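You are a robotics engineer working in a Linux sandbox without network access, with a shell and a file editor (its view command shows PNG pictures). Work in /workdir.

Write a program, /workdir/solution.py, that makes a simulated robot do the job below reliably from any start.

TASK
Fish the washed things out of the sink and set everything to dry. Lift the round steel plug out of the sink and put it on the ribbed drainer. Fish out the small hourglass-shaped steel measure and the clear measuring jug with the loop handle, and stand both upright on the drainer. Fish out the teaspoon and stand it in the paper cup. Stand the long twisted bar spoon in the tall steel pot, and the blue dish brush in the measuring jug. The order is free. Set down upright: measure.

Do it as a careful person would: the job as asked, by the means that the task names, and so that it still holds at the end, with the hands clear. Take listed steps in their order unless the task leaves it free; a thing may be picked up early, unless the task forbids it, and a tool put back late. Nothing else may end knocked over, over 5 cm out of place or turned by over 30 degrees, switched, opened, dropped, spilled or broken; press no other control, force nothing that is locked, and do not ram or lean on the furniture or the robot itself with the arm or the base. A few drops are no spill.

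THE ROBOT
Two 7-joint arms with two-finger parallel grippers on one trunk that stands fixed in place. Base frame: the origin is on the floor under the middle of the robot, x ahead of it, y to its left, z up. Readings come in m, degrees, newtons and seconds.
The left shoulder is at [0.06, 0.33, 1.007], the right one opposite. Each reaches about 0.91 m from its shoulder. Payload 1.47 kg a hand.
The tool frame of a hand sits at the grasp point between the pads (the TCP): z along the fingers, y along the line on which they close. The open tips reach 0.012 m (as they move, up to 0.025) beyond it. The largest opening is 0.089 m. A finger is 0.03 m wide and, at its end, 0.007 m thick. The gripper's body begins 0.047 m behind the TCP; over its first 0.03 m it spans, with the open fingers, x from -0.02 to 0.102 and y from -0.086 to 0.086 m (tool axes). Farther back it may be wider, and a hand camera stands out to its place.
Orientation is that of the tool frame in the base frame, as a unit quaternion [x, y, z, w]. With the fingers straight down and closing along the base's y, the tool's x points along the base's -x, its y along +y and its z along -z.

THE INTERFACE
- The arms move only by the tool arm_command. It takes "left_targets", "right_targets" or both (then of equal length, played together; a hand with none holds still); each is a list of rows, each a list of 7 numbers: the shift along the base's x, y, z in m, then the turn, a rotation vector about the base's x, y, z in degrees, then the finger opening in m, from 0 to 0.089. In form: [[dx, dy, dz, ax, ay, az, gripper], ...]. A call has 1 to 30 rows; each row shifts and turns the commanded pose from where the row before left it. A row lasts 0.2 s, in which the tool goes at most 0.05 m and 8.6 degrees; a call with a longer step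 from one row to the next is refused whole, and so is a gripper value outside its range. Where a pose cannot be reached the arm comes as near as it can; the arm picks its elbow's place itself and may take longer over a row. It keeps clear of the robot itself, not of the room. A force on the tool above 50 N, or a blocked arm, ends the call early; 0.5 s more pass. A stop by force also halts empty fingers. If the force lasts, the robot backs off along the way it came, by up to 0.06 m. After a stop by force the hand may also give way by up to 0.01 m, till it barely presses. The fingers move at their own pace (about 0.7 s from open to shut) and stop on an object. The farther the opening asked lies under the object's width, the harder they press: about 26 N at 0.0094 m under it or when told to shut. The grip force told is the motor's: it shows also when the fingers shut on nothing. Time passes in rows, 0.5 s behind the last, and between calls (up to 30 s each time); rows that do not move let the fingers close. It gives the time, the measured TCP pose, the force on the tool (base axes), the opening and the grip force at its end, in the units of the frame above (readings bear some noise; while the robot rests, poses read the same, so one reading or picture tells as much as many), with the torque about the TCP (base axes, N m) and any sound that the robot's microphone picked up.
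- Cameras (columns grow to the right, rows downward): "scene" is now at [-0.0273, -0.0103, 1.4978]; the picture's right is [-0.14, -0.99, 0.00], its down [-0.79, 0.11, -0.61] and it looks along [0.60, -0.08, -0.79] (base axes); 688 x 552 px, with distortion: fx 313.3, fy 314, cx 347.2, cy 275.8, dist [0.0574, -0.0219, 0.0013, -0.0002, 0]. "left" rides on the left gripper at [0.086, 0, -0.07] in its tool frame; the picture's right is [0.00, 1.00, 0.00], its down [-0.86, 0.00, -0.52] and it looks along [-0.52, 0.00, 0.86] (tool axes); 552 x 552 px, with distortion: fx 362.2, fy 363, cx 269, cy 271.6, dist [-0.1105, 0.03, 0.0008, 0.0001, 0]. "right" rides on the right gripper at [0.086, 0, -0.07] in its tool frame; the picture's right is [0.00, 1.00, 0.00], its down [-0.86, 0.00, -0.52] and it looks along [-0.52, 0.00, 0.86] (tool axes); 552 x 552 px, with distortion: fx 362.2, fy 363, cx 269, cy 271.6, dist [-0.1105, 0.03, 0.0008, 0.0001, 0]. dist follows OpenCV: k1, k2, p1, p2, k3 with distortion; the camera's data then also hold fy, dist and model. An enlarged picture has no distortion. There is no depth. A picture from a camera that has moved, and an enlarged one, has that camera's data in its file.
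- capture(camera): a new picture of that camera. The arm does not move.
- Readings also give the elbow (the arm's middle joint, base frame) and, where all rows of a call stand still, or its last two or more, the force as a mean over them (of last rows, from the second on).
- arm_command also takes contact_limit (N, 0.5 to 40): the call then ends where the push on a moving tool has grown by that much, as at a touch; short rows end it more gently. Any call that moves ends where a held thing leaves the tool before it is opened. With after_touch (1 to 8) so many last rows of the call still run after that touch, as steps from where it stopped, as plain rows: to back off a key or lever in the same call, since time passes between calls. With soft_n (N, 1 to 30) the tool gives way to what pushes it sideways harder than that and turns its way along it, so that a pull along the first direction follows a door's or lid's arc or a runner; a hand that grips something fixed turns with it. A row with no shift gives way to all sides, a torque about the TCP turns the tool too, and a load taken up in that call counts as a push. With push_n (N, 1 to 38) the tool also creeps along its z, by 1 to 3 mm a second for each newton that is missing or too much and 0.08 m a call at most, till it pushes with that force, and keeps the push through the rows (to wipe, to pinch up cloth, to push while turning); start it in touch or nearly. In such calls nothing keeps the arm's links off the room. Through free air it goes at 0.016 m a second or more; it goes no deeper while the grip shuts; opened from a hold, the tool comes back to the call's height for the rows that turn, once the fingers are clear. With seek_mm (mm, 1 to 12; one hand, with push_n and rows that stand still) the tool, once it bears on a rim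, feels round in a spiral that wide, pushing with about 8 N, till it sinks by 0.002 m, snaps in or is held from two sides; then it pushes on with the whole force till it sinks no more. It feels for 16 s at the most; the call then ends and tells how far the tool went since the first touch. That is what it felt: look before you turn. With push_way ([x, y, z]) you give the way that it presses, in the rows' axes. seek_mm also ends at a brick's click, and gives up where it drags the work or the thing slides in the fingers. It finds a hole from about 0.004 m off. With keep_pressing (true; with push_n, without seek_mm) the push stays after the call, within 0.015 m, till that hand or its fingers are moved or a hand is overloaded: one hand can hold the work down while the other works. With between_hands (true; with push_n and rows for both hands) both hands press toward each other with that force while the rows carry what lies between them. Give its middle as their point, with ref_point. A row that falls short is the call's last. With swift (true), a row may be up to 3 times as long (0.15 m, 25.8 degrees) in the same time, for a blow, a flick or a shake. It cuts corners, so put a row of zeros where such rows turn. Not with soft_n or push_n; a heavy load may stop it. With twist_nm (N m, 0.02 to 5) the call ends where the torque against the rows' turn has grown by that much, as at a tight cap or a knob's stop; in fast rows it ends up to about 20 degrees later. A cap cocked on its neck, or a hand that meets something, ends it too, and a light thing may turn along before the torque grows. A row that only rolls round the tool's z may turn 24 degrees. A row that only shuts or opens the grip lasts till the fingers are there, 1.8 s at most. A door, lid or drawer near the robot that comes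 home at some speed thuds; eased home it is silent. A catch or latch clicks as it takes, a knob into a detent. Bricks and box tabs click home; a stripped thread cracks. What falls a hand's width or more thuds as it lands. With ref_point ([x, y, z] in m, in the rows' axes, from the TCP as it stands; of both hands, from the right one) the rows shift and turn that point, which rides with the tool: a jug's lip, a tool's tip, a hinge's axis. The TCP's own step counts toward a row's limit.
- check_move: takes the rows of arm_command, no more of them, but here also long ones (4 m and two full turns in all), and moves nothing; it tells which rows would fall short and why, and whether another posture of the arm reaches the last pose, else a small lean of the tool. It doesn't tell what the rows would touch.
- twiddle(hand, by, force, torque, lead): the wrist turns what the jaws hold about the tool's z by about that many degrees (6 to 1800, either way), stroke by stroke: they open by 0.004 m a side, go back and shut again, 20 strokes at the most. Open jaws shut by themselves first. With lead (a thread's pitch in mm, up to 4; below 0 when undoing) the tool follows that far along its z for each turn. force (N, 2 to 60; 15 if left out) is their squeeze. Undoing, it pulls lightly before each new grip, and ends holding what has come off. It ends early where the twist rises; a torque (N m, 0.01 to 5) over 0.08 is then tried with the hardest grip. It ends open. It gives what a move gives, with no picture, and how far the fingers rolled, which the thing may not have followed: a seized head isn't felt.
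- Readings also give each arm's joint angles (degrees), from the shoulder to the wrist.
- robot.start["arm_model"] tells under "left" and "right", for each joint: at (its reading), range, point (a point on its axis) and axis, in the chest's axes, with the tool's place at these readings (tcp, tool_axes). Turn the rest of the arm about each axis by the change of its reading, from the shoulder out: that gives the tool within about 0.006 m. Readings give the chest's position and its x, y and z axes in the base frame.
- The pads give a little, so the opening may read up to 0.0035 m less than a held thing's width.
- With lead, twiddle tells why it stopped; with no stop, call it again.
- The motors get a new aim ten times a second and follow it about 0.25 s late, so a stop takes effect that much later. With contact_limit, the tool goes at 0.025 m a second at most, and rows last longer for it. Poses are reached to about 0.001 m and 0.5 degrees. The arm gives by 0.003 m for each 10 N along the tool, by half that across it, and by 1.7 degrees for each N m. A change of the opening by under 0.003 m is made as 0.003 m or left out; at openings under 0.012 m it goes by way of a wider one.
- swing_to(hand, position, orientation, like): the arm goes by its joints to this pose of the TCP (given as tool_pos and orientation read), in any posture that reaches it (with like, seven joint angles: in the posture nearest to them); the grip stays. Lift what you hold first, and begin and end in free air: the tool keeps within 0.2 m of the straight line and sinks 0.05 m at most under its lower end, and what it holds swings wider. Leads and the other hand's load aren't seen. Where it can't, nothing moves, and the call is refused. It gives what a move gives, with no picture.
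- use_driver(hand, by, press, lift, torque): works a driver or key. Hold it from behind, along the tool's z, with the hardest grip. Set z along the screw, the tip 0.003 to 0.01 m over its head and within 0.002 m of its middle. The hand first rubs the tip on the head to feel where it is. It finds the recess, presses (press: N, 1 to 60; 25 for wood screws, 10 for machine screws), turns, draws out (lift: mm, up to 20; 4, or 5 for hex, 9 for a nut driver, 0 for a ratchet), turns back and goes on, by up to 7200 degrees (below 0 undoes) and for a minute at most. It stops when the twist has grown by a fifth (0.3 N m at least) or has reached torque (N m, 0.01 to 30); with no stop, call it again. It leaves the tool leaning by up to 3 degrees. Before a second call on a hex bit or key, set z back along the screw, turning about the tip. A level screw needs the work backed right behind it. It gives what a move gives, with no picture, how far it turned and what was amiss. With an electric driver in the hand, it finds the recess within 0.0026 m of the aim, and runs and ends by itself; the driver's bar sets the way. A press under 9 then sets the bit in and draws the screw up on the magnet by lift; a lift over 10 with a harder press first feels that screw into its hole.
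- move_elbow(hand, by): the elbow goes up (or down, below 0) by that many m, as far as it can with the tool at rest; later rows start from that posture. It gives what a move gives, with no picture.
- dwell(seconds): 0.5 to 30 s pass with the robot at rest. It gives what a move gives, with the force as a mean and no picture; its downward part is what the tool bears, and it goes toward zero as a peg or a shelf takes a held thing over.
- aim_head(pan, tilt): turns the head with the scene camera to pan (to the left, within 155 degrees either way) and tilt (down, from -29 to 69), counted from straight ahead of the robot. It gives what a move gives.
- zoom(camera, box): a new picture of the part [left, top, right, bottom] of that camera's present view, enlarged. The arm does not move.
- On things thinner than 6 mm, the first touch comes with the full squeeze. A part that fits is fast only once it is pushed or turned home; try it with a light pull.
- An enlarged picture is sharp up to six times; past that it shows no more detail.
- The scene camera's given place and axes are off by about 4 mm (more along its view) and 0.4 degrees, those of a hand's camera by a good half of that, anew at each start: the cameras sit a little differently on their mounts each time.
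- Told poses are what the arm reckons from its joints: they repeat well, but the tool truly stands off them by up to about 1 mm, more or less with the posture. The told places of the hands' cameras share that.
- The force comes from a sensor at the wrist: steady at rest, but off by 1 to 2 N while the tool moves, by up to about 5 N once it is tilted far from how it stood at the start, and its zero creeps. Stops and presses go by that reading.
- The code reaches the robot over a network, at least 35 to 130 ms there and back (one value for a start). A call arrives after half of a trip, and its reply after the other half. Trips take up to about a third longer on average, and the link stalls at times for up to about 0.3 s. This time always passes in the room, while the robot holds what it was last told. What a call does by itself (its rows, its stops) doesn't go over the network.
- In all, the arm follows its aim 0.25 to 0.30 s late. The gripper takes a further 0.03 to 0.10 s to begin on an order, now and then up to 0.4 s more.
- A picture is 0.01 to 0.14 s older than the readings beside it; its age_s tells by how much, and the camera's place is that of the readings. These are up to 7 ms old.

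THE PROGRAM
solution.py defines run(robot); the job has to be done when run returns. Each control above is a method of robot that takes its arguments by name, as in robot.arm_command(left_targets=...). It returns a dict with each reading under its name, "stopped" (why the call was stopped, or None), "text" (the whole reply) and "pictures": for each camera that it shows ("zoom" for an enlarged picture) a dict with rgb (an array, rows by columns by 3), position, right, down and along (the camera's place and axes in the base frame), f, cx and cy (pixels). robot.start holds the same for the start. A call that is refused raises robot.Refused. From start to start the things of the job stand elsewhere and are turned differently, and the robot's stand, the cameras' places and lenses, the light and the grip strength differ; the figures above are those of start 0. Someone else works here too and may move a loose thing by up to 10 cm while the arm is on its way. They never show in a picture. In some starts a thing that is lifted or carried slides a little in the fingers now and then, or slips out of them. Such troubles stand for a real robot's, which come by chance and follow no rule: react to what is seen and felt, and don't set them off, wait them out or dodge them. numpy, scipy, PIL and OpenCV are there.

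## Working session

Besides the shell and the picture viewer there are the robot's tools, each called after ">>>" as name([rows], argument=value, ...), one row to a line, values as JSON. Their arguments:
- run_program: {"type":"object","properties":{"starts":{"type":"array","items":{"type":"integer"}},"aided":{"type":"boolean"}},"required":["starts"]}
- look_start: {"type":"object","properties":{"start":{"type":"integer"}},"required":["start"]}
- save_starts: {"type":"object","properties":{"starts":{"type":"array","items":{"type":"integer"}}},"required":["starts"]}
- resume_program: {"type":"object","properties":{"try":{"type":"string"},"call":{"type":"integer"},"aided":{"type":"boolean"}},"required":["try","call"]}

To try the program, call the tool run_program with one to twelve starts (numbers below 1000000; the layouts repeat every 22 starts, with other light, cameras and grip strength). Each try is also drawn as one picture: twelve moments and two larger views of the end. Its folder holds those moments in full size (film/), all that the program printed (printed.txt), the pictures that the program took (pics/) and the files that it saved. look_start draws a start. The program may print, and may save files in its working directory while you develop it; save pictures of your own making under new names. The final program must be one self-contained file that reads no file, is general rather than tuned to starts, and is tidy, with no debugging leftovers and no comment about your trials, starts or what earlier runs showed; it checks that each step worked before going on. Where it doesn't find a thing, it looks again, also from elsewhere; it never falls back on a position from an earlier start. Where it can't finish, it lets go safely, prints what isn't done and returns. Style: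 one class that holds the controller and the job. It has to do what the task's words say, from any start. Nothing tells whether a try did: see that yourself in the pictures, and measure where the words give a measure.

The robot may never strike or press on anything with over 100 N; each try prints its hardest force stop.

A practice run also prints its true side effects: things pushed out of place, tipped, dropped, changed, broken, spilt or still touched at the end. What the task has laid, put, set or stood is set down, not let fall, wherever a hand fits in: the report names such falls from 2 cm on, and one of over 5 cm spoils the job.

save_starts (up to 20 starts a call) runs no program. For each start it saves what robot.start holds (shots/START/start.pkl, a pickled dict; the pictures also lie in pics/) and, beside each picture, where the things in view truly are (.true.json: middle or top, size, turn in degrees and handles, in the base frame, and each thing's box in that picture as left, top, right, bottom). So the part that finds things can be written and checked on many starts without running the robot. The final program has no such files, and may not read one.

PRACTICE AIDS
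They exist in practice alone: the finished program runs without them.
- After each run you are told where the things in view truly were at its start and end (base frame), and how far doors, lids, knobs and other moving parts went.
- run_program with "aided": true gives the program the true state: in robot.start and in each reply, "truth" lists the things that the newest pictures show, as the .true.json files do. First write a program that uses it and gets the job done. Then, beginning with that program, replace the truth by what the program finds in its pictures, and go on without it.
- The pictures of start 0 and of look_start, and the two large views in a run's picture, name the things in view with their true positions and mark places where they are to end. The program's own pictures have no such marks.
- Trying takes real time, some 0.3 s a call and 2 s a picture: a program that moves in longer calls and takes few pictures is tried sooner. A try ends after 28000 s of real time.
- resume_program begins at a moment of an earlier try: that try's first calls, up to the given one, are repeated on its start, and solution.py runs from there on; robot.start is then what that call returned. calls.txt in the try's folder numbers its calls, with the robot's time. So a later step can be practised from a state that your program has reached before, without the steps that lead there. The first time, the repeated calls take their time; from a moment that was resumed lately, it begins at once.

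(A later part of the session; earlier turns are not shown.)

```bash
cd /workdir && cat src/g_see.py src/j_job.py
```

```text
    def snap(self, camera, level, points=None):
        """A view of a level from a camera, enlarged round the points if there are any."""
        lens = self.robot.start['pictures'][camera]
        size = np.array(lens['rgb'].shape[1::-1])
        middle = half = size / 2
        if points is not None:
            local = carry(np.linalg.inv(self.head), points)
            spots = local[:, :2] / np.maximum(local[:, 2:], 0.01)
            spots = spots * lens['f'] * (1 + lens['dist'][0] * norm(spots)[:, None] ** 2) + (lens['cx'], lens['cy'])
            half = half * np.clip((np.ptp(spots, axis=0) / size).max(), 1 / 6, 1)
            middle = np.clip((spots.min(0) + spots.max(0)) / 2, half, size - half)
        box = [int(edge) for edge in (*(middle - half), *(middle + half))]
        return self.as_view(self.call('zoom', camera=camera, box=box)['pictures']['zoom'], camera, level)

    def as_view(self, picture, camera, level):
        """A picture with its camera's pose, and with a mask of where the level can be seen in it."""
        told = frame(np.transpose([picture['right'], picture['down'], picture['along']]), picture['position'])
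        view = SimpleNamespace(rgb=picture['rgb'], f=picture['f'], centre=np.array([picture['cx'], picture['cy']]),
                               camera=camera, level=level, told=told, pose=told @ self.mounts[camera], fields={},
                               seen=np.ones(picture['rgb'].shape[:2], np.float32))
        if level == FLOOR:
            rim = hoop((*BASIN_MIDDLE, DECK), 0.05, 40, BASIN_HALF - 0.043)
            view.seen = covered(view, carry(self.sink, rim[:, :3]), 1)
        for name in set(OPAQUE) & set(self.things) - self.unsure:
            view.seen *= past_wall(view, name, self.things[name], -0.0035)
        for hand in HANDS:
            (places,), radii = self.robot_balls(hand, self.joints(hand), self.width(hand))
            local = carry(np.linalg.inv(view.pose), places)
            for spot, radius, depth, distance in zip(project(view, places), radii, local[:, 2], norm(local)):
                if depth > 0.03 and distance > radius + 0.02:
                    size = view.f * (radius + 0.003) * np.sqrt(distance / depth) / depth
                    cv2.circle(view.seen, [round(value) for value in spot], int(size), 0, -1)
        return view

    def middle(self, level):
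        """The pose of the middle of the basin's floor or of the drainer."""
        return self.sink @ frame(place=(*(BASIN_MIDDLE if level == FLOOR else (0, 0)), level))

    def find_sink(self):
        """Looks round with the head for the sink unit."""
        for hand in HANDS:
            self.park(hand)
        for pan, tilt in ((-5, 50), (-5, 42), (20, 50), (-30, 50)):
            self.call('aim_head', pan=pan, tilt=tilt)
            view = self.snap('scene', DRAINER)
            poses = scan([view], 'sink', frame(about(Z, np.arange(-6, 7, 1.5))), frame(place=(0.6, -0.05, 0)), (0.55, 0.95), 0.006)
            poses, scores = fit([view], 'sink', poses, level_freedom('sink', frame()), self.random, count=8)
            if scores.max() > 0.45:
                self.head, self.sink = view.told, poses[scores.argmax()]
                return
        raise RuntimeError('the sink is not to be seen')

    def calibrate(self, views):
        """Fits the pose of the sink unit and how the cameras sit on their mounts to views of both levels."""
        edges = MODELS['sink'][0]
        doubts = np.outer((1.7, 1, 1), (0.002, 0.002, 0.002, 0.003, 0.003, 0.003))

        def unpack(rows):
            mounts = nudge(rows[:, 3:].reshape(-1, 3, 6) * doubts).swapaxes(0, 1)
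            return self.sink @ nudge(0.004 * rows[:, :3] @ np.eye(6)[[0, 1, 5]]), dict(zip(CAMERAS, mounts))

        def score(trials):
            sinks, mounts = unpack(trials[0])
            total = -0.5 * norm(trials[:, :, 3:]) ** 2
            for view in views:
                poses = view.pose @ np.linalg.inv(view.told @ mounts[view.camera]) @ sinks
                total += support(view, edges[(edges[:, 2] < 0.8) == (view.level == FLOOR)], poses, play)[0].sum(1)
            return total

        best = np.zeros((1, 21))
        for play, spread in ((0.005, 0.8), (0.0025, 0.4), (0.001, 0.25)):
            best = climb(score, best, spread, 14, self.random)
        (self.sink,), mounts = unpack(best)
        self.mounts = {camera: mount for camera, (mount,) in mounts.items()}
        for view in views:
            view.pose = view.told @ self.mounts[view.camera]

    def survey(self, level, ways):
        """Views of a level from the head, and from a hand along each way."""
        middle = self.middle(level)
        for hand in HANDS:
            self.park(hand)
        views = [self.snap('scene', level, carry(middle, np.transpose(grid((-0.25, 0.25), (-0.25, 0.25), (0, 0.2)))))]
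        for x, y in ways:
            hand = self.vantage(middle[:3, 3], 0.5, (x + (0.1 if level == FLOOR else -0.2), y, 1))
            if hand:
                views.append(self.snap(hand, level))
        return views

    def past_ribs(self, name, views):
        """The views with the drainer's ribs masked, unless the thing is so thin that it could lie on one."""
        if name in SPOONS or views[0].level == FLOOR:
            return views
        ribs = [carry(self.sink, np.transpose(grid((x - 0.007, x + 0.007), (-0.22, 0.22), (0.893,)))) for x in RIBS]
        return [masked(view, 1 - np.max([covered(view, rib, 0) for rib in ribs], 0)) for view in views]

    def sightings(self, name, views):
        """Poses where views of one level may show a thing, with scores that allow for how likely each is."""
        level, views, found = views[0].level, self.past_ribs(name, views), []
        rests = RESTS[name] + (PROPPED.get(name, []) if len(views) > 3 else [])
        for rest in rests if self.tries else rests[:1]:
            freedom, shows, fallen = level_freedom(name, rest), looks(name, rest), rest[2, 2] < 1
            headings = frame(about(Z, np.arange(0, 360, np.degrees(0.0045 / SPAN[name]) if freedom[5] else 360)))
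            poses = scan(views, shows, headings @ rest, self.middle(level), (0.3, 0.3), 0.003)
            poses, scores = fit(views, shows, poses, np.ones(6) if fallen and name in HOLDER else freedom, self.random)
            if name == 'jug':
                poses = (poses[cheapest(-scores, 3), None] @ headings).reshape(-1, 4, 4)
                poses, scores = fit(views, shows, poses, freedom, self.random)
            scores -= 0.12 * fallen + 0.1 * sum(displacement(name, poses, pose) < 0.02 for pose in self.misses[name])
            sunk = (self.room_distance(carry(poses, BALLS[name][:, :3]) + 0.012 * Z) < -0.003).any(1)
            afloat = np.array([self.ground(pose[:3, 3]) != level for pose in poses])
            found += zip(scores[~sunk & ~afloat], poses[~sunk & ~afloat])
        if level == DRAINER and self.tries[name] and name in HOLDER and self.settled(HOLDER[name]):
            found.append(self.standing(name, views))
        return found

    def standing(self, name, views):
        """The best score and pose for a long thing that stands in its holder."""
        holder, places = HOLDER[name], self.leaning_places(name)[0]
        if holder in OPAQUE:
            views = [masked(view, past_wall(view, holder, self.things[holder], 0.005)) for view in views]
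        if self.settled(name):
            places = np.concatenate([places, np.tile(self.things[name], (len(places) // 3, 1, 1))])
        trials = self.random.normal(0, (0.003, 0.006, 0.006, 0.3, 0.06, 0.06), (16000, 6))
        poses = self.random.choice(places, len(trials)) @ nudge(trials)
        poses = np.r_[places, poses[self.stands_in(name, poses)]]
        poses, scores = fit(views, name + ' handle', poses, np.ones(6), self.random, count=12)
        scores *= self.stands_in(name, poses)
        return scores.max(), poses[scores.argmax()]

    def locate(self, levels, least):
        """Finds what it can of the things that are not sure, the plainest first, holders before what stands in them."""
        for long in (False, True):
            found = [(score, name, pose) for name in SHAPES if name in self.unsure and (name in HOLDER) == long
                     for views in levels for score, pose in self.sightings(name, views) if score > least]
            for _, name, pose in sorted(found, key=lambda sighting: -sighting[0]):
                others = set(self.things) - self.unsure - {HOLDER.get(name), CONTENT.get(name), self.held()}
                if name in self.unsure and not any(overlap(name, pose, other, self.things[other]) for other in others):
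                    if name in self.things and displacement(name, pose, self.things[name]) < 0.006:
                        self.trusted.add(name)
                    self.things[name] = pose
                    self.unsure.remove(name)

    def search(self):
        """Looks from more and more places till the things that are not sure are found, and forgets the rest."""
        levels = {FLOOR: [], DRAINER: []}
        for ways, least in zip(SURVEY_WAYS, FOUND):
            for level, views in levels.items():
                views += self.survey(level, ways)
            if not self.things:
                self.calibrate(levels[FLOOR] + levels[DRAINER])
            for name in self.things:
                self.confirm(name, levels[self.ground(self.things[name][:3, 3])], False, 0.006)
            self.locate(levels.values(), least)
            if not self.unsure:
                return
        print('not to be found:', ', '.join(sorted(self.unsure)))
        self.things = {name: pose for name, pose in self.things.items() if name not in self.unsure}
        self.unsure.clear()

    def glance(self, hand, place):
        """Views of what lies round a place, from a hand as it stands and from the head."""
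        level = self.ground(place)
        points = np.transpose(grid((-0.16, 0.16), (-0.16, 0.16), (0, 0.2))) + (*place[:2], level)
        return [self.snap(hand, level), self.snap('scene', level, points)]

    def side_view(self, hand, target):
        """A view from the other hand of what a loaded hand hides, in a list that is empty if there is none to be had."""
        other, side = self.other(hand), unit(self.tool(hand)[:3, 1] * (1, 1, 0))
        side *= np.sign(side @ (self.arms[other]['point'][0] - target))
        views = [self.snap(other, self.ground(target))] if self.vantage(target, 0.4, side + 0.8 * Z, [other]) else []
        self.park(other)
        return views

    def in_place(self, name, views, needed, leeway):
        """Whether a thing is still in place. One that is needed has to show there, another must not show elsewhere."""
        believed, clear = self.things[name], self.past_ribs(name, views)
        if name in HOLDER and self.settled(name):
            if needed:
                score, self.things[name] = self.standing(name, views)
            return not needed or score > FOUND[0]
        if not needed and likeness(clear, looks(name, believed), believed, 0.003) > 0.5:
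            return True
        pose, score = follow(clear, name, believed, 0.008 * level_freedom(name, believed), self.random)
        near = displacement(name, pose, believed) < leeway
        if near and score > SHOWN:
            self.things[name] = pose if needed else believed
            return True
        if needed and name not in self.trusted and in_sight(views, name, believed):
            return False
        return not any(other > max(0.75, 1.4 * score * near) and 0.008 < norm((place - believed)[:3, 3]) < 0.13
                       for other, place in self.sightings(name, views))

    def confirm(self, name, views, needed, leeway):
        """Counts a thing that is out of place as not sure, and with it what stands in it."""
        if name != self.held() and name not in self.unsure and not self.in_place(name, views, needed, leeway):
            self.unsure.update([name], filter(self.settled, [CONTENT.get(name)]))

    def check(self, views, needed, around=None, leeway=0.006):
        """Makes sure that the needed things, and those around a place, are still in place."""
        doubted = set(self.unsure)
        for name, pose in self.things.items():
            if name in needed or around is not None and norm(pose[:3, 3] - (*around[:2], views[0].level)) < 0.25:
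                self.confirm(name, views, name in needed, leeway)
        if self.unsure - doubted:
            raise RuntimeError('not where expected: ' + ', '.join(sorted(self.unsure - doubted)))

    # ---------------------------------------------------------------- handling

    def feel_down(self, hand, goal, beyond):
        """Goes to just over a pose, then down till it touches, at most so far beyond; tells if it touched."""
        if self.glide(hand, shifted(goal, 0.006 * Z), step=0.005, touch=5):
            return True
        return self.glide(hand, shifted(goal, -beyond * Z), step=0.001, touch=3)

    def reach(self, move, opening):
        """Brings the fingers down to a thing, making sure on the way that it is still there."""
        name, hand = move.name, move.hand
        self.park(self.other(hand))
        self.set_fingers(hand, opening)
        self.swing(hand, move.before)
        self.way_back[hand], place = self.tool(hand), self.things[name][:3, 3]
        self.check(self.glance(hand, place), [name], place)
        goal = self.things[name] @ move.grip
        self.glide(hand, shifted(goal, -0.035 * goal[:3, 2]), step=0.015)
        self.check(self.glance(hand, place), [name])
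        goal = self.things[name] @ move.grip
        self.unsure.add(name)
        self.misses[name].append(self.things[name])
        feel = name in SPOONS or move.aim == 'drag'
        touched = self.feel_down(hand, goal, 0.004) if feel else self.glide(hand, goal, step=0.005, touch=5)
        if touched and self.short_of(hand, goal) > (0.015 if move.aim == 'drag' else 0.009):
            raise RuntimeError(f'the fingers met something before the {name}')

    def holds(self, hand, name):
        return self.width(hand) > 0.0015 and abs(self.width(hand) - self.jaws(name)[0]) < 0.012

    def take(self, move):
        name, hand = move.name, move.hand
        self.reach(move, self.jaws(name)[1])
        self.set_fingers(hand, 0)
        if not self.holds(hand, name):
            self.set_fingers(hand, self.jaws(name)[1])
            raise RuntimeError(f'the grip missed the {name}')
        self.unsure.remove(name)
        self.misses[name].clear()
        self.load[hand], self.move = (name, np.linalg.inv(self.tool(hand)) @ self.things[name]), move
        self.stalls = 0
        self.way_back[hand] = shifted(self.tool(hand), 0.05 * Z)
        self.glide(hand, self.way_back[hand], step=0.01)
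        self.way_back[hand] = None

    def drag(self, move):
        """Draws a thing out into the open with a finger tip pressed on it."""
        self.reach(move, 0)
        rows = [[0] * 7] * 2 + [[*map(float, move.shift / 15), 0, 0, 0, 0]] * 15
        self.way_back[move.hand] = shifted(self.tool(move.hand), move.shift + 0.04 * Z)
        self.call('arm_command', **{move.hand + '_targets': rows}, push_n=3, push_way=[0, 0, -1])
        self.laid_aside[move.name] += 1
        self.misses[move.name].pop()
        self.back_off(move.hand)

    def inspect_load(self, hand, views):
        """Sees how the load sits in the fingers, with the other hand too if need be; gives how far it has slid."""
        (name, held), tool = self.load[hand], self.tool(hand)
        if not self.holds(hand, name):
            raise RuntimeError(f'the {name} is no longer in the fingers')
        if name == 'teaspoon' and self.width(hand) < 0.005:  # It has rolled onto its edge and shows too little.
            return 0
        pose, score = follow(self.past_ribs(name, views), name, tool @ held, IN_FINGERS, self.random, tool)
        if score < SHOWN or displacement(name, pose, tool @ held) > 0.012:
            views = views + self.side_view(hand, (tool @ held)[:3, 3])
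            pose, score = follow(self.past_ribs(name, views), name, tool @ held, IN_FINGERS, self.random, tool)
        if score > SHOWN:
            self.load[hand] = name, np.linalg.inv(tool) @ pose
        return displacement(name, self.load[hand][1], held)

    def choose_put(self, hand):
        """The best way to put the load down, and whether that is where it is to end."""
        name, grip = self.load[hand][0], np.linalg.inv(self.load[hand][1])
        final = self.move.aim == 'end' and not self.unsure and self.stalls < 3
        options = final and self.puts(name, hand, grip, self.destinations(name))
        if not options:
            final, options = False, self.puts(name, hand, grip, self.stopovers(name))
        if not options:
            raise RuntimeError(f'there is no place for the {name} with this grip')
        return options[0], final

    def put(self, hand):
        """Sets the load down where it is to go, or else where it can be taken up anew."""
        name = self.held()
        self.park(self.other(hand))
        for _ in range(3):
            (_, above, hover, pose), final = self.choose_put(hand)
            holder = [HOLDER[name]] if final and name in HOLDER else []
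            self.swing(hand, above)
            views, before = self.glance(hand, pose[:3, 3]), dict(self.things)
            if holder and not in_sight(views, *holder, self.things[HOLDER[name]]):
                views += self.side_view(hand, self.things[HOLDER[name]][:3, 3] + 0.1 * Z)
            slid = self.inspect_load(hand, views)
            self.check(views, holder, pose[:3, 3])
            if slid < 0.008:
                break
        rise = (hover - pose)[:3, 3]
        pose = shifted(pose, sum((self.things[other] - before[other])[:3, 3] for other in holder))
        goal = pose @ np.linalg.inv(self.load[hand][1])
        self.way_back[hand] = shifted(goal, rise)
        self.glide(hand, self.way_back[hand], step=0.01)
        if not self.glide(hand, shifted(goal, 0.2 * rise), step=0.01, touch=5):
            self.feel_down(hand, goal, 0.002 if holder == ['cup'] else 0.012)
        if self.short_of(hand, goal) > 0.03:
            self.unsure.update(holder)
            raise RuntimeError(f'the {name} met something on its way down')
        self.things[name], self.load[hand], self.looked_over = pose, None, False
        self.trusted.discard(name)
        self.dropped.discard(name)
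        self.laid_aside[name] += not final
        self.way_back[hand] = self.way_out(name, self.tool(hand))
        self.set_fingers(hand, min(self.jaws(name)[0] + 0.018, OPEN))
        self.glide(hand, self.way_back[hand], step=0.01)
        self.way_back[hand] = self.tool(hand)
        self.check(self.glance(hand, pose[:3, 3]), holder + [name], leeway=0.015)
        self.way_back[hand] = None

    def back_off(self, hand):
        """Takes a hand from among the things, the way it came and then upwards."""
        if self.way_back[hand] is None:
            return
        goal, self.way_back[hand] = self.way_back[hand], None
        self.glide(hand, goal, step=0.01, touch=12)
        if not self.load[hand]:
            goals = shifted(self.tool(hand), np.outer((0.16, 0.1, 0.05), Z))
            _, room = self.along_line(hand, np.tile(self.joints(hand), (3, 1)), goals)
            if room.max() > 0.01:
                self.glide(hand, goals[np.argmax(room > 0.01)])

    # ----------------------------------------------------------------- the job

    def unload(self, hand):
        """Notes that a hand's load has left it without having been set down."""
        name, held = self.load[hand]
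        pose = self.tool(hand) @ held
        self.things[name], self.load[hand] = frame(place=(*pose[:2, 3], self.ground(pose[:3, 3]))), None
        self.unsure.add(name)
        self.dropped.add(name)
        self.trusted.discard(name)
        if self.way_back[hand] is None:
            self.way_back[hand] = self.tool(hand)

    def recover(self):
        """Notes a lost load and takes the hands clear."""
        self.call('dwell', seconds=1)
        for hand in HANDS:
            if self.load[hand] and not self.holds(hand, self.load[hand][0]):
                self.unload(hand)
            self.back_off(hand)

    def step(self):
        """Does what is due next; tells whether there was anything to do."""
        due = [name for name in ORDER if name in self.things and not self.settled(name) and self.tries[name] < 7
               and (name not in HOLDER or self.settled(HOLDER[name]))]
        if self.held():
            self.stalls += 1
            (self.put if self.stalls < 6 else self.let_go)(self.move.hand)
        elif self.unsure:
            self.search()
        elif due:
            move = self.next_move(due)
            self.tries[move.name] += 1
            if not np.isfinite(move.cost):
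                self.unsure.update(due)
                self.tries.update(due * 2)
                raise RuntimeError('no way to take up: ' + ', '.join(due))
            (self.drag if move.aim == 'drag' else self.take)(move)
        elif not self.looked_over:
            self.looked_over = True
            self.unsure = set(SHAPES) - set(self.things)
            self.check(self.survey(DRAINER, SURVEY_WAYS[0][:1]), list(filter(self.settled, ORDER)), leeway=0.015)
        else:
            return False
        return True

    def let_go(self, hand):
        """Lowers a load till it touches, opens the fingers and parks the arm."""
        if self.load[hand]:
            tool = self.tool(hand)
            self.glide(hand, shifted(tool, (self.ground(tool[:3, 3]) - tool[2, 3]) * Z), touch=3)
            self.set_fingers(hand, min(self.width(hand) + 0.02, OPEN))
            self.way_back[hand] = tool
            self.unload(hand)
        self.back_off(hand)
        self.park(hand)

    def attempt(self, action, *arguments):
        """Gives what an action gives, or None after telling what went wrong."""
        try:
            return action(*arguments)
        except (RuntimeError, LookupError, ValueError) as setback:
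            print('setback:', setback)
            return None

    def run(self):
        self.attempt(self.find_sink)
        for _ in range(60 * (self.sink is not None)):
            outcome = self.attempt(self.step)
            if outcome is None:
                self.attempt(self.recover)
            elif not outcome:
                break
        for hand in HANDS:
            self.attempt(self.let_go, hand)
        left = [name for name in ORDER if name in self.unsure or not self.settled(name)]
        print('not done: ' + ', '.join(left) if left else 'everything is set to dry')


def run(robot):
    SinkJob(robot).run()
```

```bash
cd /workdir && cat src/h_plan.py; cat dev.py dev_common.py build.sh sub.py
```

```text
    # ---------------------------------------------------------------- planning

    def ground(self, place):
        """Height of the surface under a place."""
        local = (place - self.sink[:3, 3]) @ self.sink[:3, :3]
        return FLOOR if outside_box(local[:2] - BASIN_MIDDLE, BASIN_HALF, 0.05) < 0.01 else DRAINER

    def stands_in(self, name, poses):
        """Whether a long thing at each of the poses stands in its holder."""
        body = SHAPES[HOLDER[name]][0]
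        places = carry(np.linalg.inv(self.things[HOLDER[name]]) @ poses, BALLS[name][:, :3])
        within = (cone_distance(places, [body]) < 0.004) | (places[..., 2] > body[1][2] - 0.004)
        return within.all(-1) & (np.abs((places[..., 2] - BALLS[name][:, 3]).min(-1) - 0.006) < 0.013)

    def settled(self, name):
        """Whether a thing is where it is to end."""
        if name not in self.things or name == self.held():
            return False
        if name in HOLDER:
            return self.settled(HOLDER[name]) and self.stands_in(name, self.things[name])
        local = np.linalg.inv(self.sink) @ self.things[name]
        on_drainer = outside_box(local[:2, 3], DRAINER_HALF, 0.03) < -SHAPES[name][0][2]
        return name not in ORDER or on_drainer and name not in self.dropped and (name == 'plug' or local[2, 2] > 0.9)

    def jaws(self, name):
        """How wide a thing is where it is gripped as it last lay, and how wide the fingers open for it."""
        return JAWS[looks(name, self.things[name])]

    @staticmethod
    def low_grips(axes, spots, level, width):
        """Tool poses that put the lowest corner of the shut fingers on a level, with the pads round the spots."""
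        reach = finger_reach(width)
        corners = np.array([(x, y, reach - 0.002) for x in (-0.013, 0.013) for y in np.array([-1, 1]) * (width / 2 + 0.005)])
        side = -0.011 * np.clip(axes[:, 2, 0] / 0.06, -1, 1)
        places = spots - axes[:, :, 0] * side[:, None] - axes[:, :, 2] * (reach - 0.004)
        places[:, 2] = level + 0.002 - (corners @ axes[:, 2].T).min(0)
        return frame(axes, places)

    @staticmethod
    def pinches(sites, tilt, flip, depth):
        """Tool poses that close along the y of the sites, tilted about it and so far along the fingers."""
        axes = about(Y, tilt) @ DOWN @ about(Z, flip)
        return sites @ frame(axes, depth[:, None] * axes[:, :, 2])

    def handle_grips(self, name, pose, any_way):
        along = (-0.03, -0.012, 0.005) if any_way and name == 'teaspoon' else HANDLES[name]
        tilts = (-30, -15, -4, 15, 30) if any_way else (-18, -4, 15, 30, 42, 52)
        x, tilt, roll, flip = grid(along, tilts, (0, -10, 10, -20, 20), (0, 180))
        most = {'teaspoon': 10 * (x > -0.02), 'bar spoon': 0, 'brush': 10 + 10 * any_way}[name]
        x, tilt, roll, flip = (values[np.abs(roll) <= most] for values in (x, tilt, roll, flip))
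        spine = np.array([end for cone in SHAPES[name][:2] for end in cone[:2]])
        axes = heading(pose[:3, :3] @ (spine[1] - spine[0])) @ about(X, roll) @ about(Y, -tilt) @ DOWN @ about(Z, flip)
        spots = carry(pose, np.stack([x, 0 * x, np.interp(x, spine[:, 0], spine[:, 2])], 1))
        level = np.maximum(self.ground(pose[:3, 3]) + (0.002 if name == 'brush' else 0), spots[:, 2] - 0.013)
        price = (roll / 8) ** 2 + (np.abs(tilt) / 45 if any_way else ((tilt - 25) / 55) ** 2)
        return self.low_grips(axes, spots, level, JAWS[name][0]), price + 20 * np.abs(x - along[0])

    def jug_grips(self, pose):
        """Grips on the jug's rim and, where it lies on its side, on its handle."""
        round_rim, tilt, flip, depth = grid([a * s for a in (45, 65, 90, 110, 130) for s in (-1, 1)],
                                            (0, -20, 20, -35, 35, -48, 48), (0, 180), (0.016, 0.004))
        sites = frame(about(Z, round_rim)) @ frame(Rotation.from_euler('xz', (-3.6, -90), True).as_matrix(), (0.056, 0, 0.145))
        grips = pose @ self.pinches(sites, tilt, flip, depth)
        price = (tilt / 35) ** 2 + 0.3 * ((np.abs(round_rim) - 80) / 45) ** 2 + 80 * (0.016 - depth) + 2 * (np.abs(tilt) > 35)
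        if pose[2, 2] > 0.5:
            return grips, price
        tilt, flip, height = grid((55, 65, 80, 95, 110), (0, 180), (0.06, 0.075))
        sites = pose @ frame(about(Z, np.array(90.0)), np.outer(height, Z) + 0.0945 * X)
        axes = self.pinches(sites, tilt * np.sign(pose[2, 1]), flip, 0 * tilt)[:, :3, :3]
        level = np.maximum(self.ground(pose[:3, 3]) + 0.005, sites[:, 2, 3] - 0.014)
        return np.r_[grips, self.low_grips(axes, sites[:, :3, 3], level, 0.009)], np.r_[price, tilt / 100]

    def grips(self, name, any_way=False):
        """Tool poses that grip a thing, and what speaks against each."""
        pose, kind = self.things[name], looks(name, self.things[name])
        if name in HOLDER:
            return self.handle_grips(name, pose, any_way)
        if name == 'jug':
            return self.jug_grips(pose)
        if kind == name:
            bearing, tilt, flip, depth = grid(range(0, 180, 30), (0, -15, 15, -30, 30, -42, 42), (0, 180),
                                              (0,) if name == 'plug' else (0.006, -0.002, -0.01))
            grips = self.pinches(frame(about(Z, bearing), pose[:3, 3] + 0.088 * Z), tilt, flip, depth)
            if name == 'plug':
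                return self.low_grips(grips[:, :3, :3], pose[:3, 3], pose[2, 3] + 0.012, 0.018), (tilt / 25) ** 2
            return grips, (tilt / 35) ** 2 + 80 * (0.006 - depth)
        tilt, roll, flip = grid((0, -15, 15, -30, 30, -42, 42), (0, -10, 10, -20, 20), (0, 180))
        middle = pose[:3, 3] + (0.036 if name == 'measure' else 0.004) * pose[:3, 2]
        grips = self.pinches(frame(heading(pose[:3, 2]) @ about(X, roll), middle), tilt, flip, 0 * tilt)
        reach = finger_reach(JAWS[kind][0])
        grips = shifted(grips, (0.009 - reach) * grips[:, :3, 2])
        tips = carry(grips, finger_balls(JAWS[kind][1])[:4, :3])[..., 2].min(1) - 0.005
        sunk = np.maximum(self.ground(middle) + 0.002 - tips, 0)
        return shifted(grips, sunk[:, None] * Z), np.where(sunk > 0.005, np.inf, 150 * sunk + (tilt / 50) ** 2 + (roll / 15) ** 2)

    @staticmethod
    def tightness(room):
        return 1.5 * (np.maximum(0.03 - room, 0) / 0.02) ** 2 + np.where(room < 0.001, np.inf, 1000 * np.maximum(0.005 - room, 0))

    def picks(self, name, hand, grips, price, opening):
        """Ways for a hand to come to the grips, best first: cost, posture before the approach, and which grip."""
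        q, index = self.postures(hand, grips)
        if not len(q):
            return []
        room = self.clearance(hand, q, opening, near=name, alone=True)
        cost = price[index] + self.strain(q)
        best = cheapest(cost + self.tightness(room), 80)
        if not len(best):
            return []
        q, index, room, cost = q[best], index[best], room[best], cost[best]
        there = grips[index]
        before, on_way = self.along_line(hand, q, shifted(there, -0.09 * there[:, :3, 2]), opening=opening,
                                         near=name, alone=True)
        _, on_lift = self.along_line(hand, q, shifted(there, 0.05 * Z), opening=min(opening, self.jaws(name)[0]),
                                     near=name, alone=True)
        waiting = self.clearance(hand, before, opening, alone=True)
        cost += self.tightness(np.minimum.reduce([room, on_way, on_lift, waiting])) + 0.5 * self.strain(before)
        return [(cost[i], before[i], index[i]) for i in cheapest(cost)]

    def spacings(self, name, poses, level):
        """How far a thing at each of the poses keeps from each other thing on its level, seen from above."""
        places = carry(poses, BALLS[name][:, :3])[..., :2]
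        return {other: ball_gaps(places, BALLS[name][:, 3], carry(pose, BALLS[other][:, :3])[:, :2], BALLS[other][:, 3])
                for other, pose in self.things.items() if other != name and self.ground(pose[:3, 3]) == level}

    def edge_gaps(self, name, poses, level):
        """How far a thing at each of the poses keeps from the edge of a level."""
        middle, half = (BASIN_MIDDLE, BASIN_HALF) if level == FLOOR else (np.zeros(2), DRAINER_HALF)
        places = carry(np.linalg.inv(self.sink) @ poses, BALLS[name][:, :3])[..., :2]
        return (-outside_box(places - middle, half, 0.03) - BALLS[name][:, 3]).min(1)

    def crowding(self, name, poses, level):
        """What speaks against each of the poses for a thing on a level: edges, the drain and other things near it."""
        inside = self.edge_gaps(name, poses, level)
        off_drain = norm(carry(np.linalg.inv(self.sink) @ poses, BALLS[name][:, :3])[..., :2] - DRAIN).min(1)
        price = np.where(inside < 0.025, np.inf, 20 * np.maximum(0.06 - inside, 0))
        price += np.interp(off_drain, (0.045, 0.06, 0.09), (8, 0.6, 0))
        for other, apart in self.spacings(name, poses, level).items():
            wanted = 0.2 if other in self.unsure else 0.09 if self.settled(CONTENT.get(other, other)) else 0.13
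            price += np.where(apart < 0.025, np.inf, (np.maximum(wanted - apart, 0) / 0.06) ** 2)
        return price

    def attitude(self, name):
        """The way of resting on a level that is nearest to how a thing last lay."""
        return max(RESTS[name], key=lambda rest: rest[2, :3] @ self.things[name][2, :3])

    @contextmanager
    def out_of_the_way(self, name, attitude):
        """Plans as if a thing rested in an attitude on the drainer's level, but far off."""
        pose, self.things[name] = self.things[name], shifted(self.middle(DRAINER) @ attitude, 9 * X)
        try:
            yield self.things[name]
        finally:
            self.things[name] = pose

    def free_spots(self, name, attitude, level):
        """Poses for a thing on free parts of the drainer or the basin's floor, and what speaks against each."""
        x, y, bearing = grid(np.arange(-0.2, 0.21, 0.025), np.arange(-0.175, 0.18, 0.025), range(0, 360, 30))
        poses = self.middle(level) @ frame(about(Z, bearing), np.stack([x, y, 0 * x], 1)) @ attitude
        price = self.crowding(name, poses, level)
        return poses[np.isfinite(price)], price[np.isfinite(price)]

    def leaning_places(self, name):
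        """Poses for a long thing in its holder, foot to one side and shaft near the rim on the other."""
        holder = HOLDER[name]
        (_, _, bottom), _, narrow, _ = HOLLOWS[holder][0]
        (_, _, top), wide = SHAPES[holder][0][1], SHAPES[holder][0][3] - 0.003
        balls = BALLS[name]
        bearing, spin, play, short = grid(range(0, 360, 30), range(0, 360, 45), (0.007, 0.013, 0.019),
                                          (0, 0.008) if name == 'teaspoon' else (0,))
        lean = np.full(len(spin), 20.0)
        for _ in range(4):
            axes = about(Y, 90 + lean) @ about(X, spin)
            places = balls[:, :3] @ axes.transpose(0, 2, 1)
            rise = bottom + short - (places[..., 2] - balls[:, 3]).min(1)
            height = places[..., 2] + rise[:, None]
            foot, at_rim = height < 0.05, np.exp(-((height - top) / 0.02) ** 2)
            middle = (places[..., 1] * foot).sum(1) / foot.sum(1)
            radius = narrow + (wide - narrow) * height / top - play[:, None] - balls[:, 3]
            chord = np.sqrt(np.maximum(radius ** 2 - (places[..., 1] - middle[:, None]) ** 2, 0))
            shift = np.where(foot, -chord - places[..., 0], -1).max(1)
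            spare = ((chord - places[..., 0] - shift[:, None]) * at_rim).sum(1) / at_rim.sum(1)
            lean = lean + np.degrees(spare / top) * 0.8
        poses = frame(about(Z, bearing), self.things[holder][:3, 3]) @ frame(axes, np.stack([shift, -middle, rise], 1))
        return poses, 50 * (play - 0.007) + 50 * short

    def destinations(self, name):
        """Where a thing may end: poses, their price, the shift to over each, and what it may touch there."""
        if name not in HOLDER:
            poses, price = self.free_spots(name, self.attitude(name) if name == 'plug' else frame(), DRAINER)
            return poses, price, np.tile(0.06 * Z, (len(poses), 1)), True
        (poses, price), holder = self.leaning_places(name), HOLDER[name]
        foot = carry(poses, BALLS[name][np.argmax(BALLS[name][:, 0]), None, :3])[:, 0]
        rise = (self.things[holder][:3, 3] - foot) * (0.7, 0.7, 0) + (SHAPES[holder][0][1][2] + 0.03) * Z
        return poses, price, rise, holder

    def onward_spots(self, name, attitude):
        """Free spots for a thing in an attitude on both levels, priced with the move that would take it on to its end."""
        poses, price = map(np.concatenate, zip(*(self.free_spots(name, attitude, level) for level in (DRAINER, FLOOR))))
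        best = cheapest(price + 2 * self.random.random(len(price)), 500)
        poses, price, onward = poses[best], price[best], price[best] + 20
        with self.out_of_the_way(name, attitude) as pose:
            (grips, flaws), destinations = self.grips(name), self.destinations(name)
            for hand, i in product(HANDS, cheapest(flaws + 0.3 * self.random.random(len(flaws)), 10)):
                grip = np.linalg.inv(pose) @ grips[i]
                for putting, *_ in self.puts(name, hand, grip, destinations)[:1]:
                    for cost, _, spot in self.picks(name, hand, poses @ grip, price, self.jaws(name)[1]):
                        onward[spot] = min(onward[spot], cost + flaws[i] + putting)
        return poses, onward

    def stopovers(self, name):
        """Like destinations, for laying a thing down where a better grip can take it on."""
        tipped = name in ('jug', 'measure') and self.things[name][2, 2] < 0.5
        attitudes = [self.attitude(name)] + ([frame()] if tipped else [])
        poses, price = map(np.concatenate, zip(*(self.onward_spots(name, attitude) for attitude in attitudes)))
        return poses, price, np.tile(0.06 * Z, (len(poses), 1)), True

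    def puts(self, name, hand, grip, places):
        """Ways to put a gripped thing on one of the places, best first.

        Each gives its cost, the posture over the place, and the thing's pose there and at the place.
        """
        (poses, price, rise, near), load, width = places, (name, np.linalg.inv(grip)), self.jaws(name)[0]
        tools = poses @ grip
        stretch = np.maximum(np.abs(norm(self.wrists(hand, tools)) - 0.48) - 0.14, 0)
        likely = cheapest(price + (stretch / 0.05) ** 2 + 0.5 * self.random.random(len(price)), 300)
        q, index = self.postures(hand, tools[likely])
        if not len(q):
            return []
        index = likely[index]
        room = self.clearance(hand, q, width + 0.012, load, near, alone=True)
        cost = price[index] + self.strain(q)
        best = cheapest(cost + self.tightness(room), 40)
        if not len(best):
            return []
        q, index, room, cost = q[best], index[best], room[best], cost[best]
        there = tools[index]
        above, on_way = self.along_line(hand, q, shifted(there, rise[index]), opening=width, load=load, near=near, alone=True)
        _, leaving = self.along_line(hand, q, self.way_out(name, there), opening=width + 0.016, near=name, alone=True)
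        waiting = self.clearance(hand, above, width, load, alone=True)
        cost += self.tightness(np.minimum.reduce([room, on_way, leaving, waiting + 0.005])) + 0.5 * self.strain(above)
        if near in self.things:
            (arms, radii), points = self.robot_balls(hand, above), carry(self.things[near], BALLS[near][:, :3])
            cost += [2 * self.blocked(HEAD_BALLS[0, :3], points, (arm, radii)).mean() ** 2 for arm in arms]
        return [(cost[i], above[i], shifted(poses[index[i]], rise[index[i]]), poses[index[i]]) for i in cheapest(cost)]

    @staticmethod
    def way_out(name, tools):
        return shifted(tools, -0.07 * tools[..., :3, 2] + (0.015 if name in HOLDER else 0) * Z)

    def plan(self, name, aim):
        """The cheapest way to move a thing to its end or to a stopover."""
        places = self.destinations(name) if aim == 'end' else self.stopovers(name)
        grips, price = self.grips(name, aim != 'end')
        price = price + 3 * (aim != 'end') + len(self.misses[name]) * self.random.random(len(price))
        best = Move(np.inf, name, aim)
        for hand in HANDS:
            tried = []
            for cost, before, index in self.picks(name, hand, grips, price, self.jaws(name)[1]):
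                grip = np.linalg.inv(self.things[name]) @ grips[index]
                if cost >= best.cost or len(tried) == 10:
                    break
                if all(norm(gap(grip, other)[1]) > 0.15 for other in tried):
                    tried.append(grip)
                    for putting, *_ in self.puts(name, hand, grip, places)[:1]:
                        if cost + putting < best.cost:
                            best = Move(cost + putting, name, aim, hand, before, grip)
        return best

    def drags(self, name, shifts):
        """For each shift, the cheapest move that drags a lying thing by it."""
        pose, (point, height) = self.things[name], DRAGS[name]
        level, spot = self.ground(pose[:3, 3]), carry(pose, np.array([point]))[0]
        bearing, tilt = grid(range(0, 360, 15), (-42, -30, -15, 15, 30, 42))
        touches = self.low_grips(about(Z, bearing) @ about(Y, tilt) @ DOWN, spot, spot[2] + height, 0)
        price = 8 + np.minimum(0.5 * self.crowding(name, shifted(pose, shifts), level), 6)
        for share in (0.2, 0.4, 0.6, 0.8, 1):
            poses = shifted(pose, share * shifts)
            price[self.edge_gaps(name, poses, level) < min(0.02, *self.edge_gaps(name, pose[None], level) - 0.002)] = np.inf
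            for other, apart in self.spacings(name, poses, level).items():
                price[apart < min(0.015, self.spacings(name, pose, level)[other] - 0.002)] = np.inf
        moves, how = [Move(np.inf, name, 'drag')] * len(shifts), {'opening': 0, 'near': name, 'alone': True}
        for hand in HANDS:
            for cost, before, index in self.picks(name, hand, touches, (tilt / 45) ** 2, 0)[:4]:
                q, _ = self.along_line(hand, before[None], touches[index, None], **how)
                _, room = self.along_line(hand, np.tile(q, (len(shifts), 1)), shifted(touches[index], shifts), **how)
                for i, total in enumerate(cost + price + self.tightness(room)):
                    if total < moves[i].cost:
                        moves[i] = Move(total, name, 'drag', hand, before, np.linalg.inv(pose) @ touches[index], shifts[i])
        return moves

    def plan_drag(self, name):
        """The cheapest way to draw a lying thing to where it can be gripped, or else just into the open."""
        bearing, length = grid(range(0, 360, 15), (0.05, 0.08, 0.11))
        shifts = about(Z, bearing)[:, :, 0] * length[:, None]
        moves, (grips, flaws) = self.drags(name, shifts), self.grips(name, True)
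        costs = np.array([move.cost for move in moves]) + 20 * (0.11 - length)
        index, grip = grid(cheapest(costs, 30), cheapest(flaws + 2 * self.random.random(len(flaws)), 100))
        onward = costs + 15
        with self.out_of_the_way(name, self.attitude(name)):
            for hand in HANDS:
                for cost, _, i in self.picks(name, hand, shifted(grips[grip], shifts[index]), costs[index] + flaws[grip],
                                             self.jaws(name)[1]):
                    onward[index[i]] = min(onward[index[i]], cost)
        return moves[onward.argmin()]._replace(cost=onward.min())

    def next_move(self, names):
        """The first easy move among the things, or else the cheapest of all."""
        moves = []
        for aim, worth_it, easy in (('end', 0, 5), ('stopover', 7, 9), ('drag', 12, 0)):
            for name in names:
                hard = all(move.cost > worth_it for move in moves if move.name == name)
                lying = name in HOLDER or name in DRAGS and self.things[name][2, 2] < 0.5
                if aim == 'end' or hard and self.laid_aside[name] < 4 and (aim != 'drag' or lying):
                    moves.append(self.plan_drag(name) if aim == 'drag' else self.plan(name, aim))
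                    if moves[-1].cost < easy:
                        return moves[-1]
        return min(moves, key=lambda move: move.cost)
import traceback,sys
CEN={'jug':[0.015,0,0.0725],'measure':[0,0,0.044],'plug':[0,0,0.0135],'teaspoon':[0,0,0.007],'bar spoon':[0,0,0.0035],'brush':[0,0,0.0195],'cup':[0,0,0.056],'pot':[0,0,0.065]}
_follow=follow
def follow(views,name,believed,spread,random,pivot=None):
    p,s=_follow(views,name,believed,spread,random,pivot)
    DEV.log(f'      follow {name} {"held" if pivot is not None else ""} n{len(views)} s {s:.2f} shift {displacement(name,p,believed)*1000:.1f} err {DEV.err(name,p)} was {DEV.err(name,believed)}'); return p,s
class Dev(SinkJob):
    def setup(self):
        global DEV; DEV=self
        self.T={}; self.last={}; self.when={}; self.n=0; self.index=[]; self.t0=time.time(); self.busy=None; self.phase=''; self.f=open('log.txt','w'); self.seq=[]
        pickle.dump(self.robot.start,open('start.pkl','wb')); self.note(self.robot.start)
    def log(self,*a): print(f"{self.state['time_s']:6.1f}",*a,file=self.f,flush=True)
    def say(self,*a): self.log(*a); print(f"{self.state['time_s']:.0f}s",*a)
    def err(self,n,P):
        t=self.last.get(n)
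        if not t: return '-'
        return f"{np.round((carry(P,np.array([CEN[n]]))[0]-t['centre'])*1000).astype(int)}{'' if self.when[n]>=self.n-2 else '(old)'} tilt {np.degrees(np.arccos(np.clip(P[2,2],-1,1))):.0f}/{t['tilt']:.0f}"
    def note(self,r):
        N=truth_poses(r.get('truth'),{}); self.T.update(N)
        for k,t in N.items():
            if k.startswith('raw '):
                n=k[4:]; o=self.last.get(n); self.last[n]=t; self.when[n]=self.n
                if o and n not in (self.busy,self.held()) and (norm(np.subtract(o['centre'],t['centre']))>0.006 or abs(o['tilt']-t['tilt'])>12):
                    self.say('!! MOVED',n,'in',self.phase,o['centre'],o['yaw'],o['tilt'],'->',t['centre'],t['yaw'],t['tilt'])
        return N
    def call(self,control,**a):
        r=super().call(control,**a)
        if control=='zoom':
            N=self.note(r); p=r['pictures']['zoom']; cv2.imwrite(f'd{self.n:03d}.png',p['rgb'][...,::-1])
            self.index.append(dict(n=self.n,tag=self.phase,cam=a['camera'],zoom=True,pic={k:v for k,v in p.items() if k!='rgb'},state={k:v for k,v in self.state.items() if k not in('pictures','text','truth','arm_model')},T=dict(self.T),seen=[k[4:] for k in N if k.startswith('raw ')],things=dict(self.things),load=dict(self.load),opening=dict(self.opening),unsure=set(self.unsure),sink=self.sink,head=self.head,mounts=dict(self.mounts)))
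            self.log(f'    pic {self.n} {a["camera"]}'); self.n+=1; pickle.dump(self.index,open('index.pkl','wb'))
        elif r.get('stopped') or r.get('sound'): self.log('    stop',control,r.get('stopped'),r.get('sound'),[r[h+'_ft_force'] for h in HANDS])
        return r
    def locate(self,views,least):
        u=set(self.unsure); super().locate(views,least)
        for n in u: self.log('   locate',n,'MISSING' if n in self.unsure else self.err(n,self.things[n]),'settled' if self.settled(n) else '', self.last.get(n) if n in self.unsure else '')
        if not self.unsure and not self.held(): self.busy=None
    def sightings(self,name,views):
        f=super().sightings(name,views); self.log('      sight',name,views[0].level,len(views),'%.2f'%max([s for s,_ in f]+[0])); return f
    def standing(self,name,views):
        s,p=super().standing(name,views); self.log(f'      standing {name} n{len(views)} s {s:.2f} err {self.err(name,p)}'); return s,p
    def search(self): self.phase='search'; self.log('== search',self.unsure); self.seq.append('S'); super().search()
    def next_move(self,names):
        t=time.time(); m=super().next_move(names); self.log('== plan',m.name,m.aim,m.hand,round(m.cost,1),'%.0fs'%(time.time()-t),'real',round(time.time()-self.t0)); self.seq.append(f'{m.name[:3]}:{m.aim[0]}{(m.hand or "-")[0]}'); return m
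    def reach(self,move,opening):
        self.phase='reach '+move.name; self.busy=None; super().reach(move,opening); self.busy=move.name
        self.log('   reached',np.round((self.tool(move.hand)-self.things[move.name]@move.grip)[:3,3]*1000,1),'tool tilt %.0f'%np.degrees(np.arccos(-self.tool(move.hand)[2,2])))
    def holds(self,hand,name): self.log('   width',name,self.width(hand),self.state[hand+'_grasp_force']); return super().holds(hand,name)
    def put(self,hand): self.phase='put '+self.held(); self.log('== put',self.held()); super().put(hand); self.busy=None
    def short_of(self,hand,goal):
        d=super().short_of(hand,goal)
        if sys._getframe(1).f_code.co_name!='glide' or d>0.003: self.log('   short',np.round((self.tool(hand)-goal)[:3,3]*1000,1),'w',self.width(hand))
        return d
    def swing(self,hand,goal):
        t=self.state['time_s']; super().swing(hand,goal); self.log(f"    swing {hand} {self.state['time_s']-t:.1f}s to",self.tool(hand)[:3,3].round(3))
    def inspect_load(self,hand,views):
        s=super().inspect_load(hand,views)
        if s>0.008: self.say('!! slid',self.held(),round(s*1000),self.err(self.held(),self.tool(hand)@self.load[hand][1]))
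        return s
    def attempt(self,action,*a):
        try: return action(*a)
        except (LookupError,ValueError): self.say('!! BUG',traceback.format_exc()[-500:]); return None
        except RuntimeError as e:
            self.say('!! setback',self.phase,':',str(e)[:150]); self.log('   tools',[self.tool(h)[:3,3].round(3) for h in HANDS],[self.width(h) for h in HANDS],self.state.get('sound')); return None
def run(robot):
    np.set_printoptions(precision=3,suppress=True,linewidth=200)
    j=Dev(robot); j.setup()
    try: j.run()
    except Exception: j.say(traceback.format_exc()[-900:])
    j.say(' '.join(j.seq),'real',round(time.time()-j.t0))

import pickle, time
NAMES={'plug':'plug','spirit measure':'measure','measuring jug':'jug','paper cup':'cup','steel pot':'pot','teaspoon':'teaspoon','bar spoon':'bar spoon','dish brush':'brush'}
def truth_poses(truth,out):
    for t in truth or []:
        if t['name']=='steel sink drainer': out['sink']=frame(np.eye(3),[t['top'][0],t['top'][1],0])
        if t['name']=='paper cup' and 'top' in t and 'cup' not in out: out['cup']=frame(np.eye(3),[*t['top'][:2],DRAINER])
        if t['name']=='spoon pot' and 'pot' not in out: out['pot']=frame(np.eye(3),[*t['top'][:2],DRAINER])
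        if t['name'] in NAMES and 'centre' in t:
            n=NAMES[t['name']]; R=about(Z,np.array(t['yaw'])); p=np.array([*t['centre'][:2],t['foot_top_z'][0]])
            if n=='jug': p=p-0.015*R[:,0]
            if n=='brush' and abs(p[2]-DRAINER)<0.005: p[2]=DRAINER
            out[n]=frame(R,p); out['raw '+n]=t
    return out
def resumed(robot,s):
    st=pickle.load(open(f'/workdir/shots/{s}/start.pkl','rb'))
    robot.start={**st,**robot.start}
    np.set_printoptions(precision=4,suppress=True,linewidth=160)
    j=SinkJob(robot)
    for h in HANDS: j.opening[h]=min(OPEN,round(j.width(h),3))
    return j
#!/bin/sh
# build.sh dev | final
cd /workdir
if [ "$1" = final ]; then cat src/[a-j]_*.py > solution.py; else cat src/[a-j]_*.py dev_common.py ${2:-dev.py} > solution.py; fi
python -m py_compile solution.py && wc -l solution.py
def sub(f,a,b,n=1):
    f='/workdir/src/'+f if '/' not in f else f
    s=open(f).read(); assert s.count(a)>=1,(f,a); assert n==0 or s.count(a)==1,('many',f,a); open(f,'w').write(s.replace(a,b))
def between(f,a,b,new):
    f='/workdir/src/'+f if '/' not in f else f
    s=open(f).read(); i=s.index(a); j=s.index(b,i) if b else len(s); open(f,'w').write(s[:i]+new+s[j:])
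A,B,C,V,E,F,G,H,J='a_head.py b_shapes.py c_helpers.py d_vision.py e_motion.py f_look.py g_see.py h_plan.py j_job.py'.split()
```

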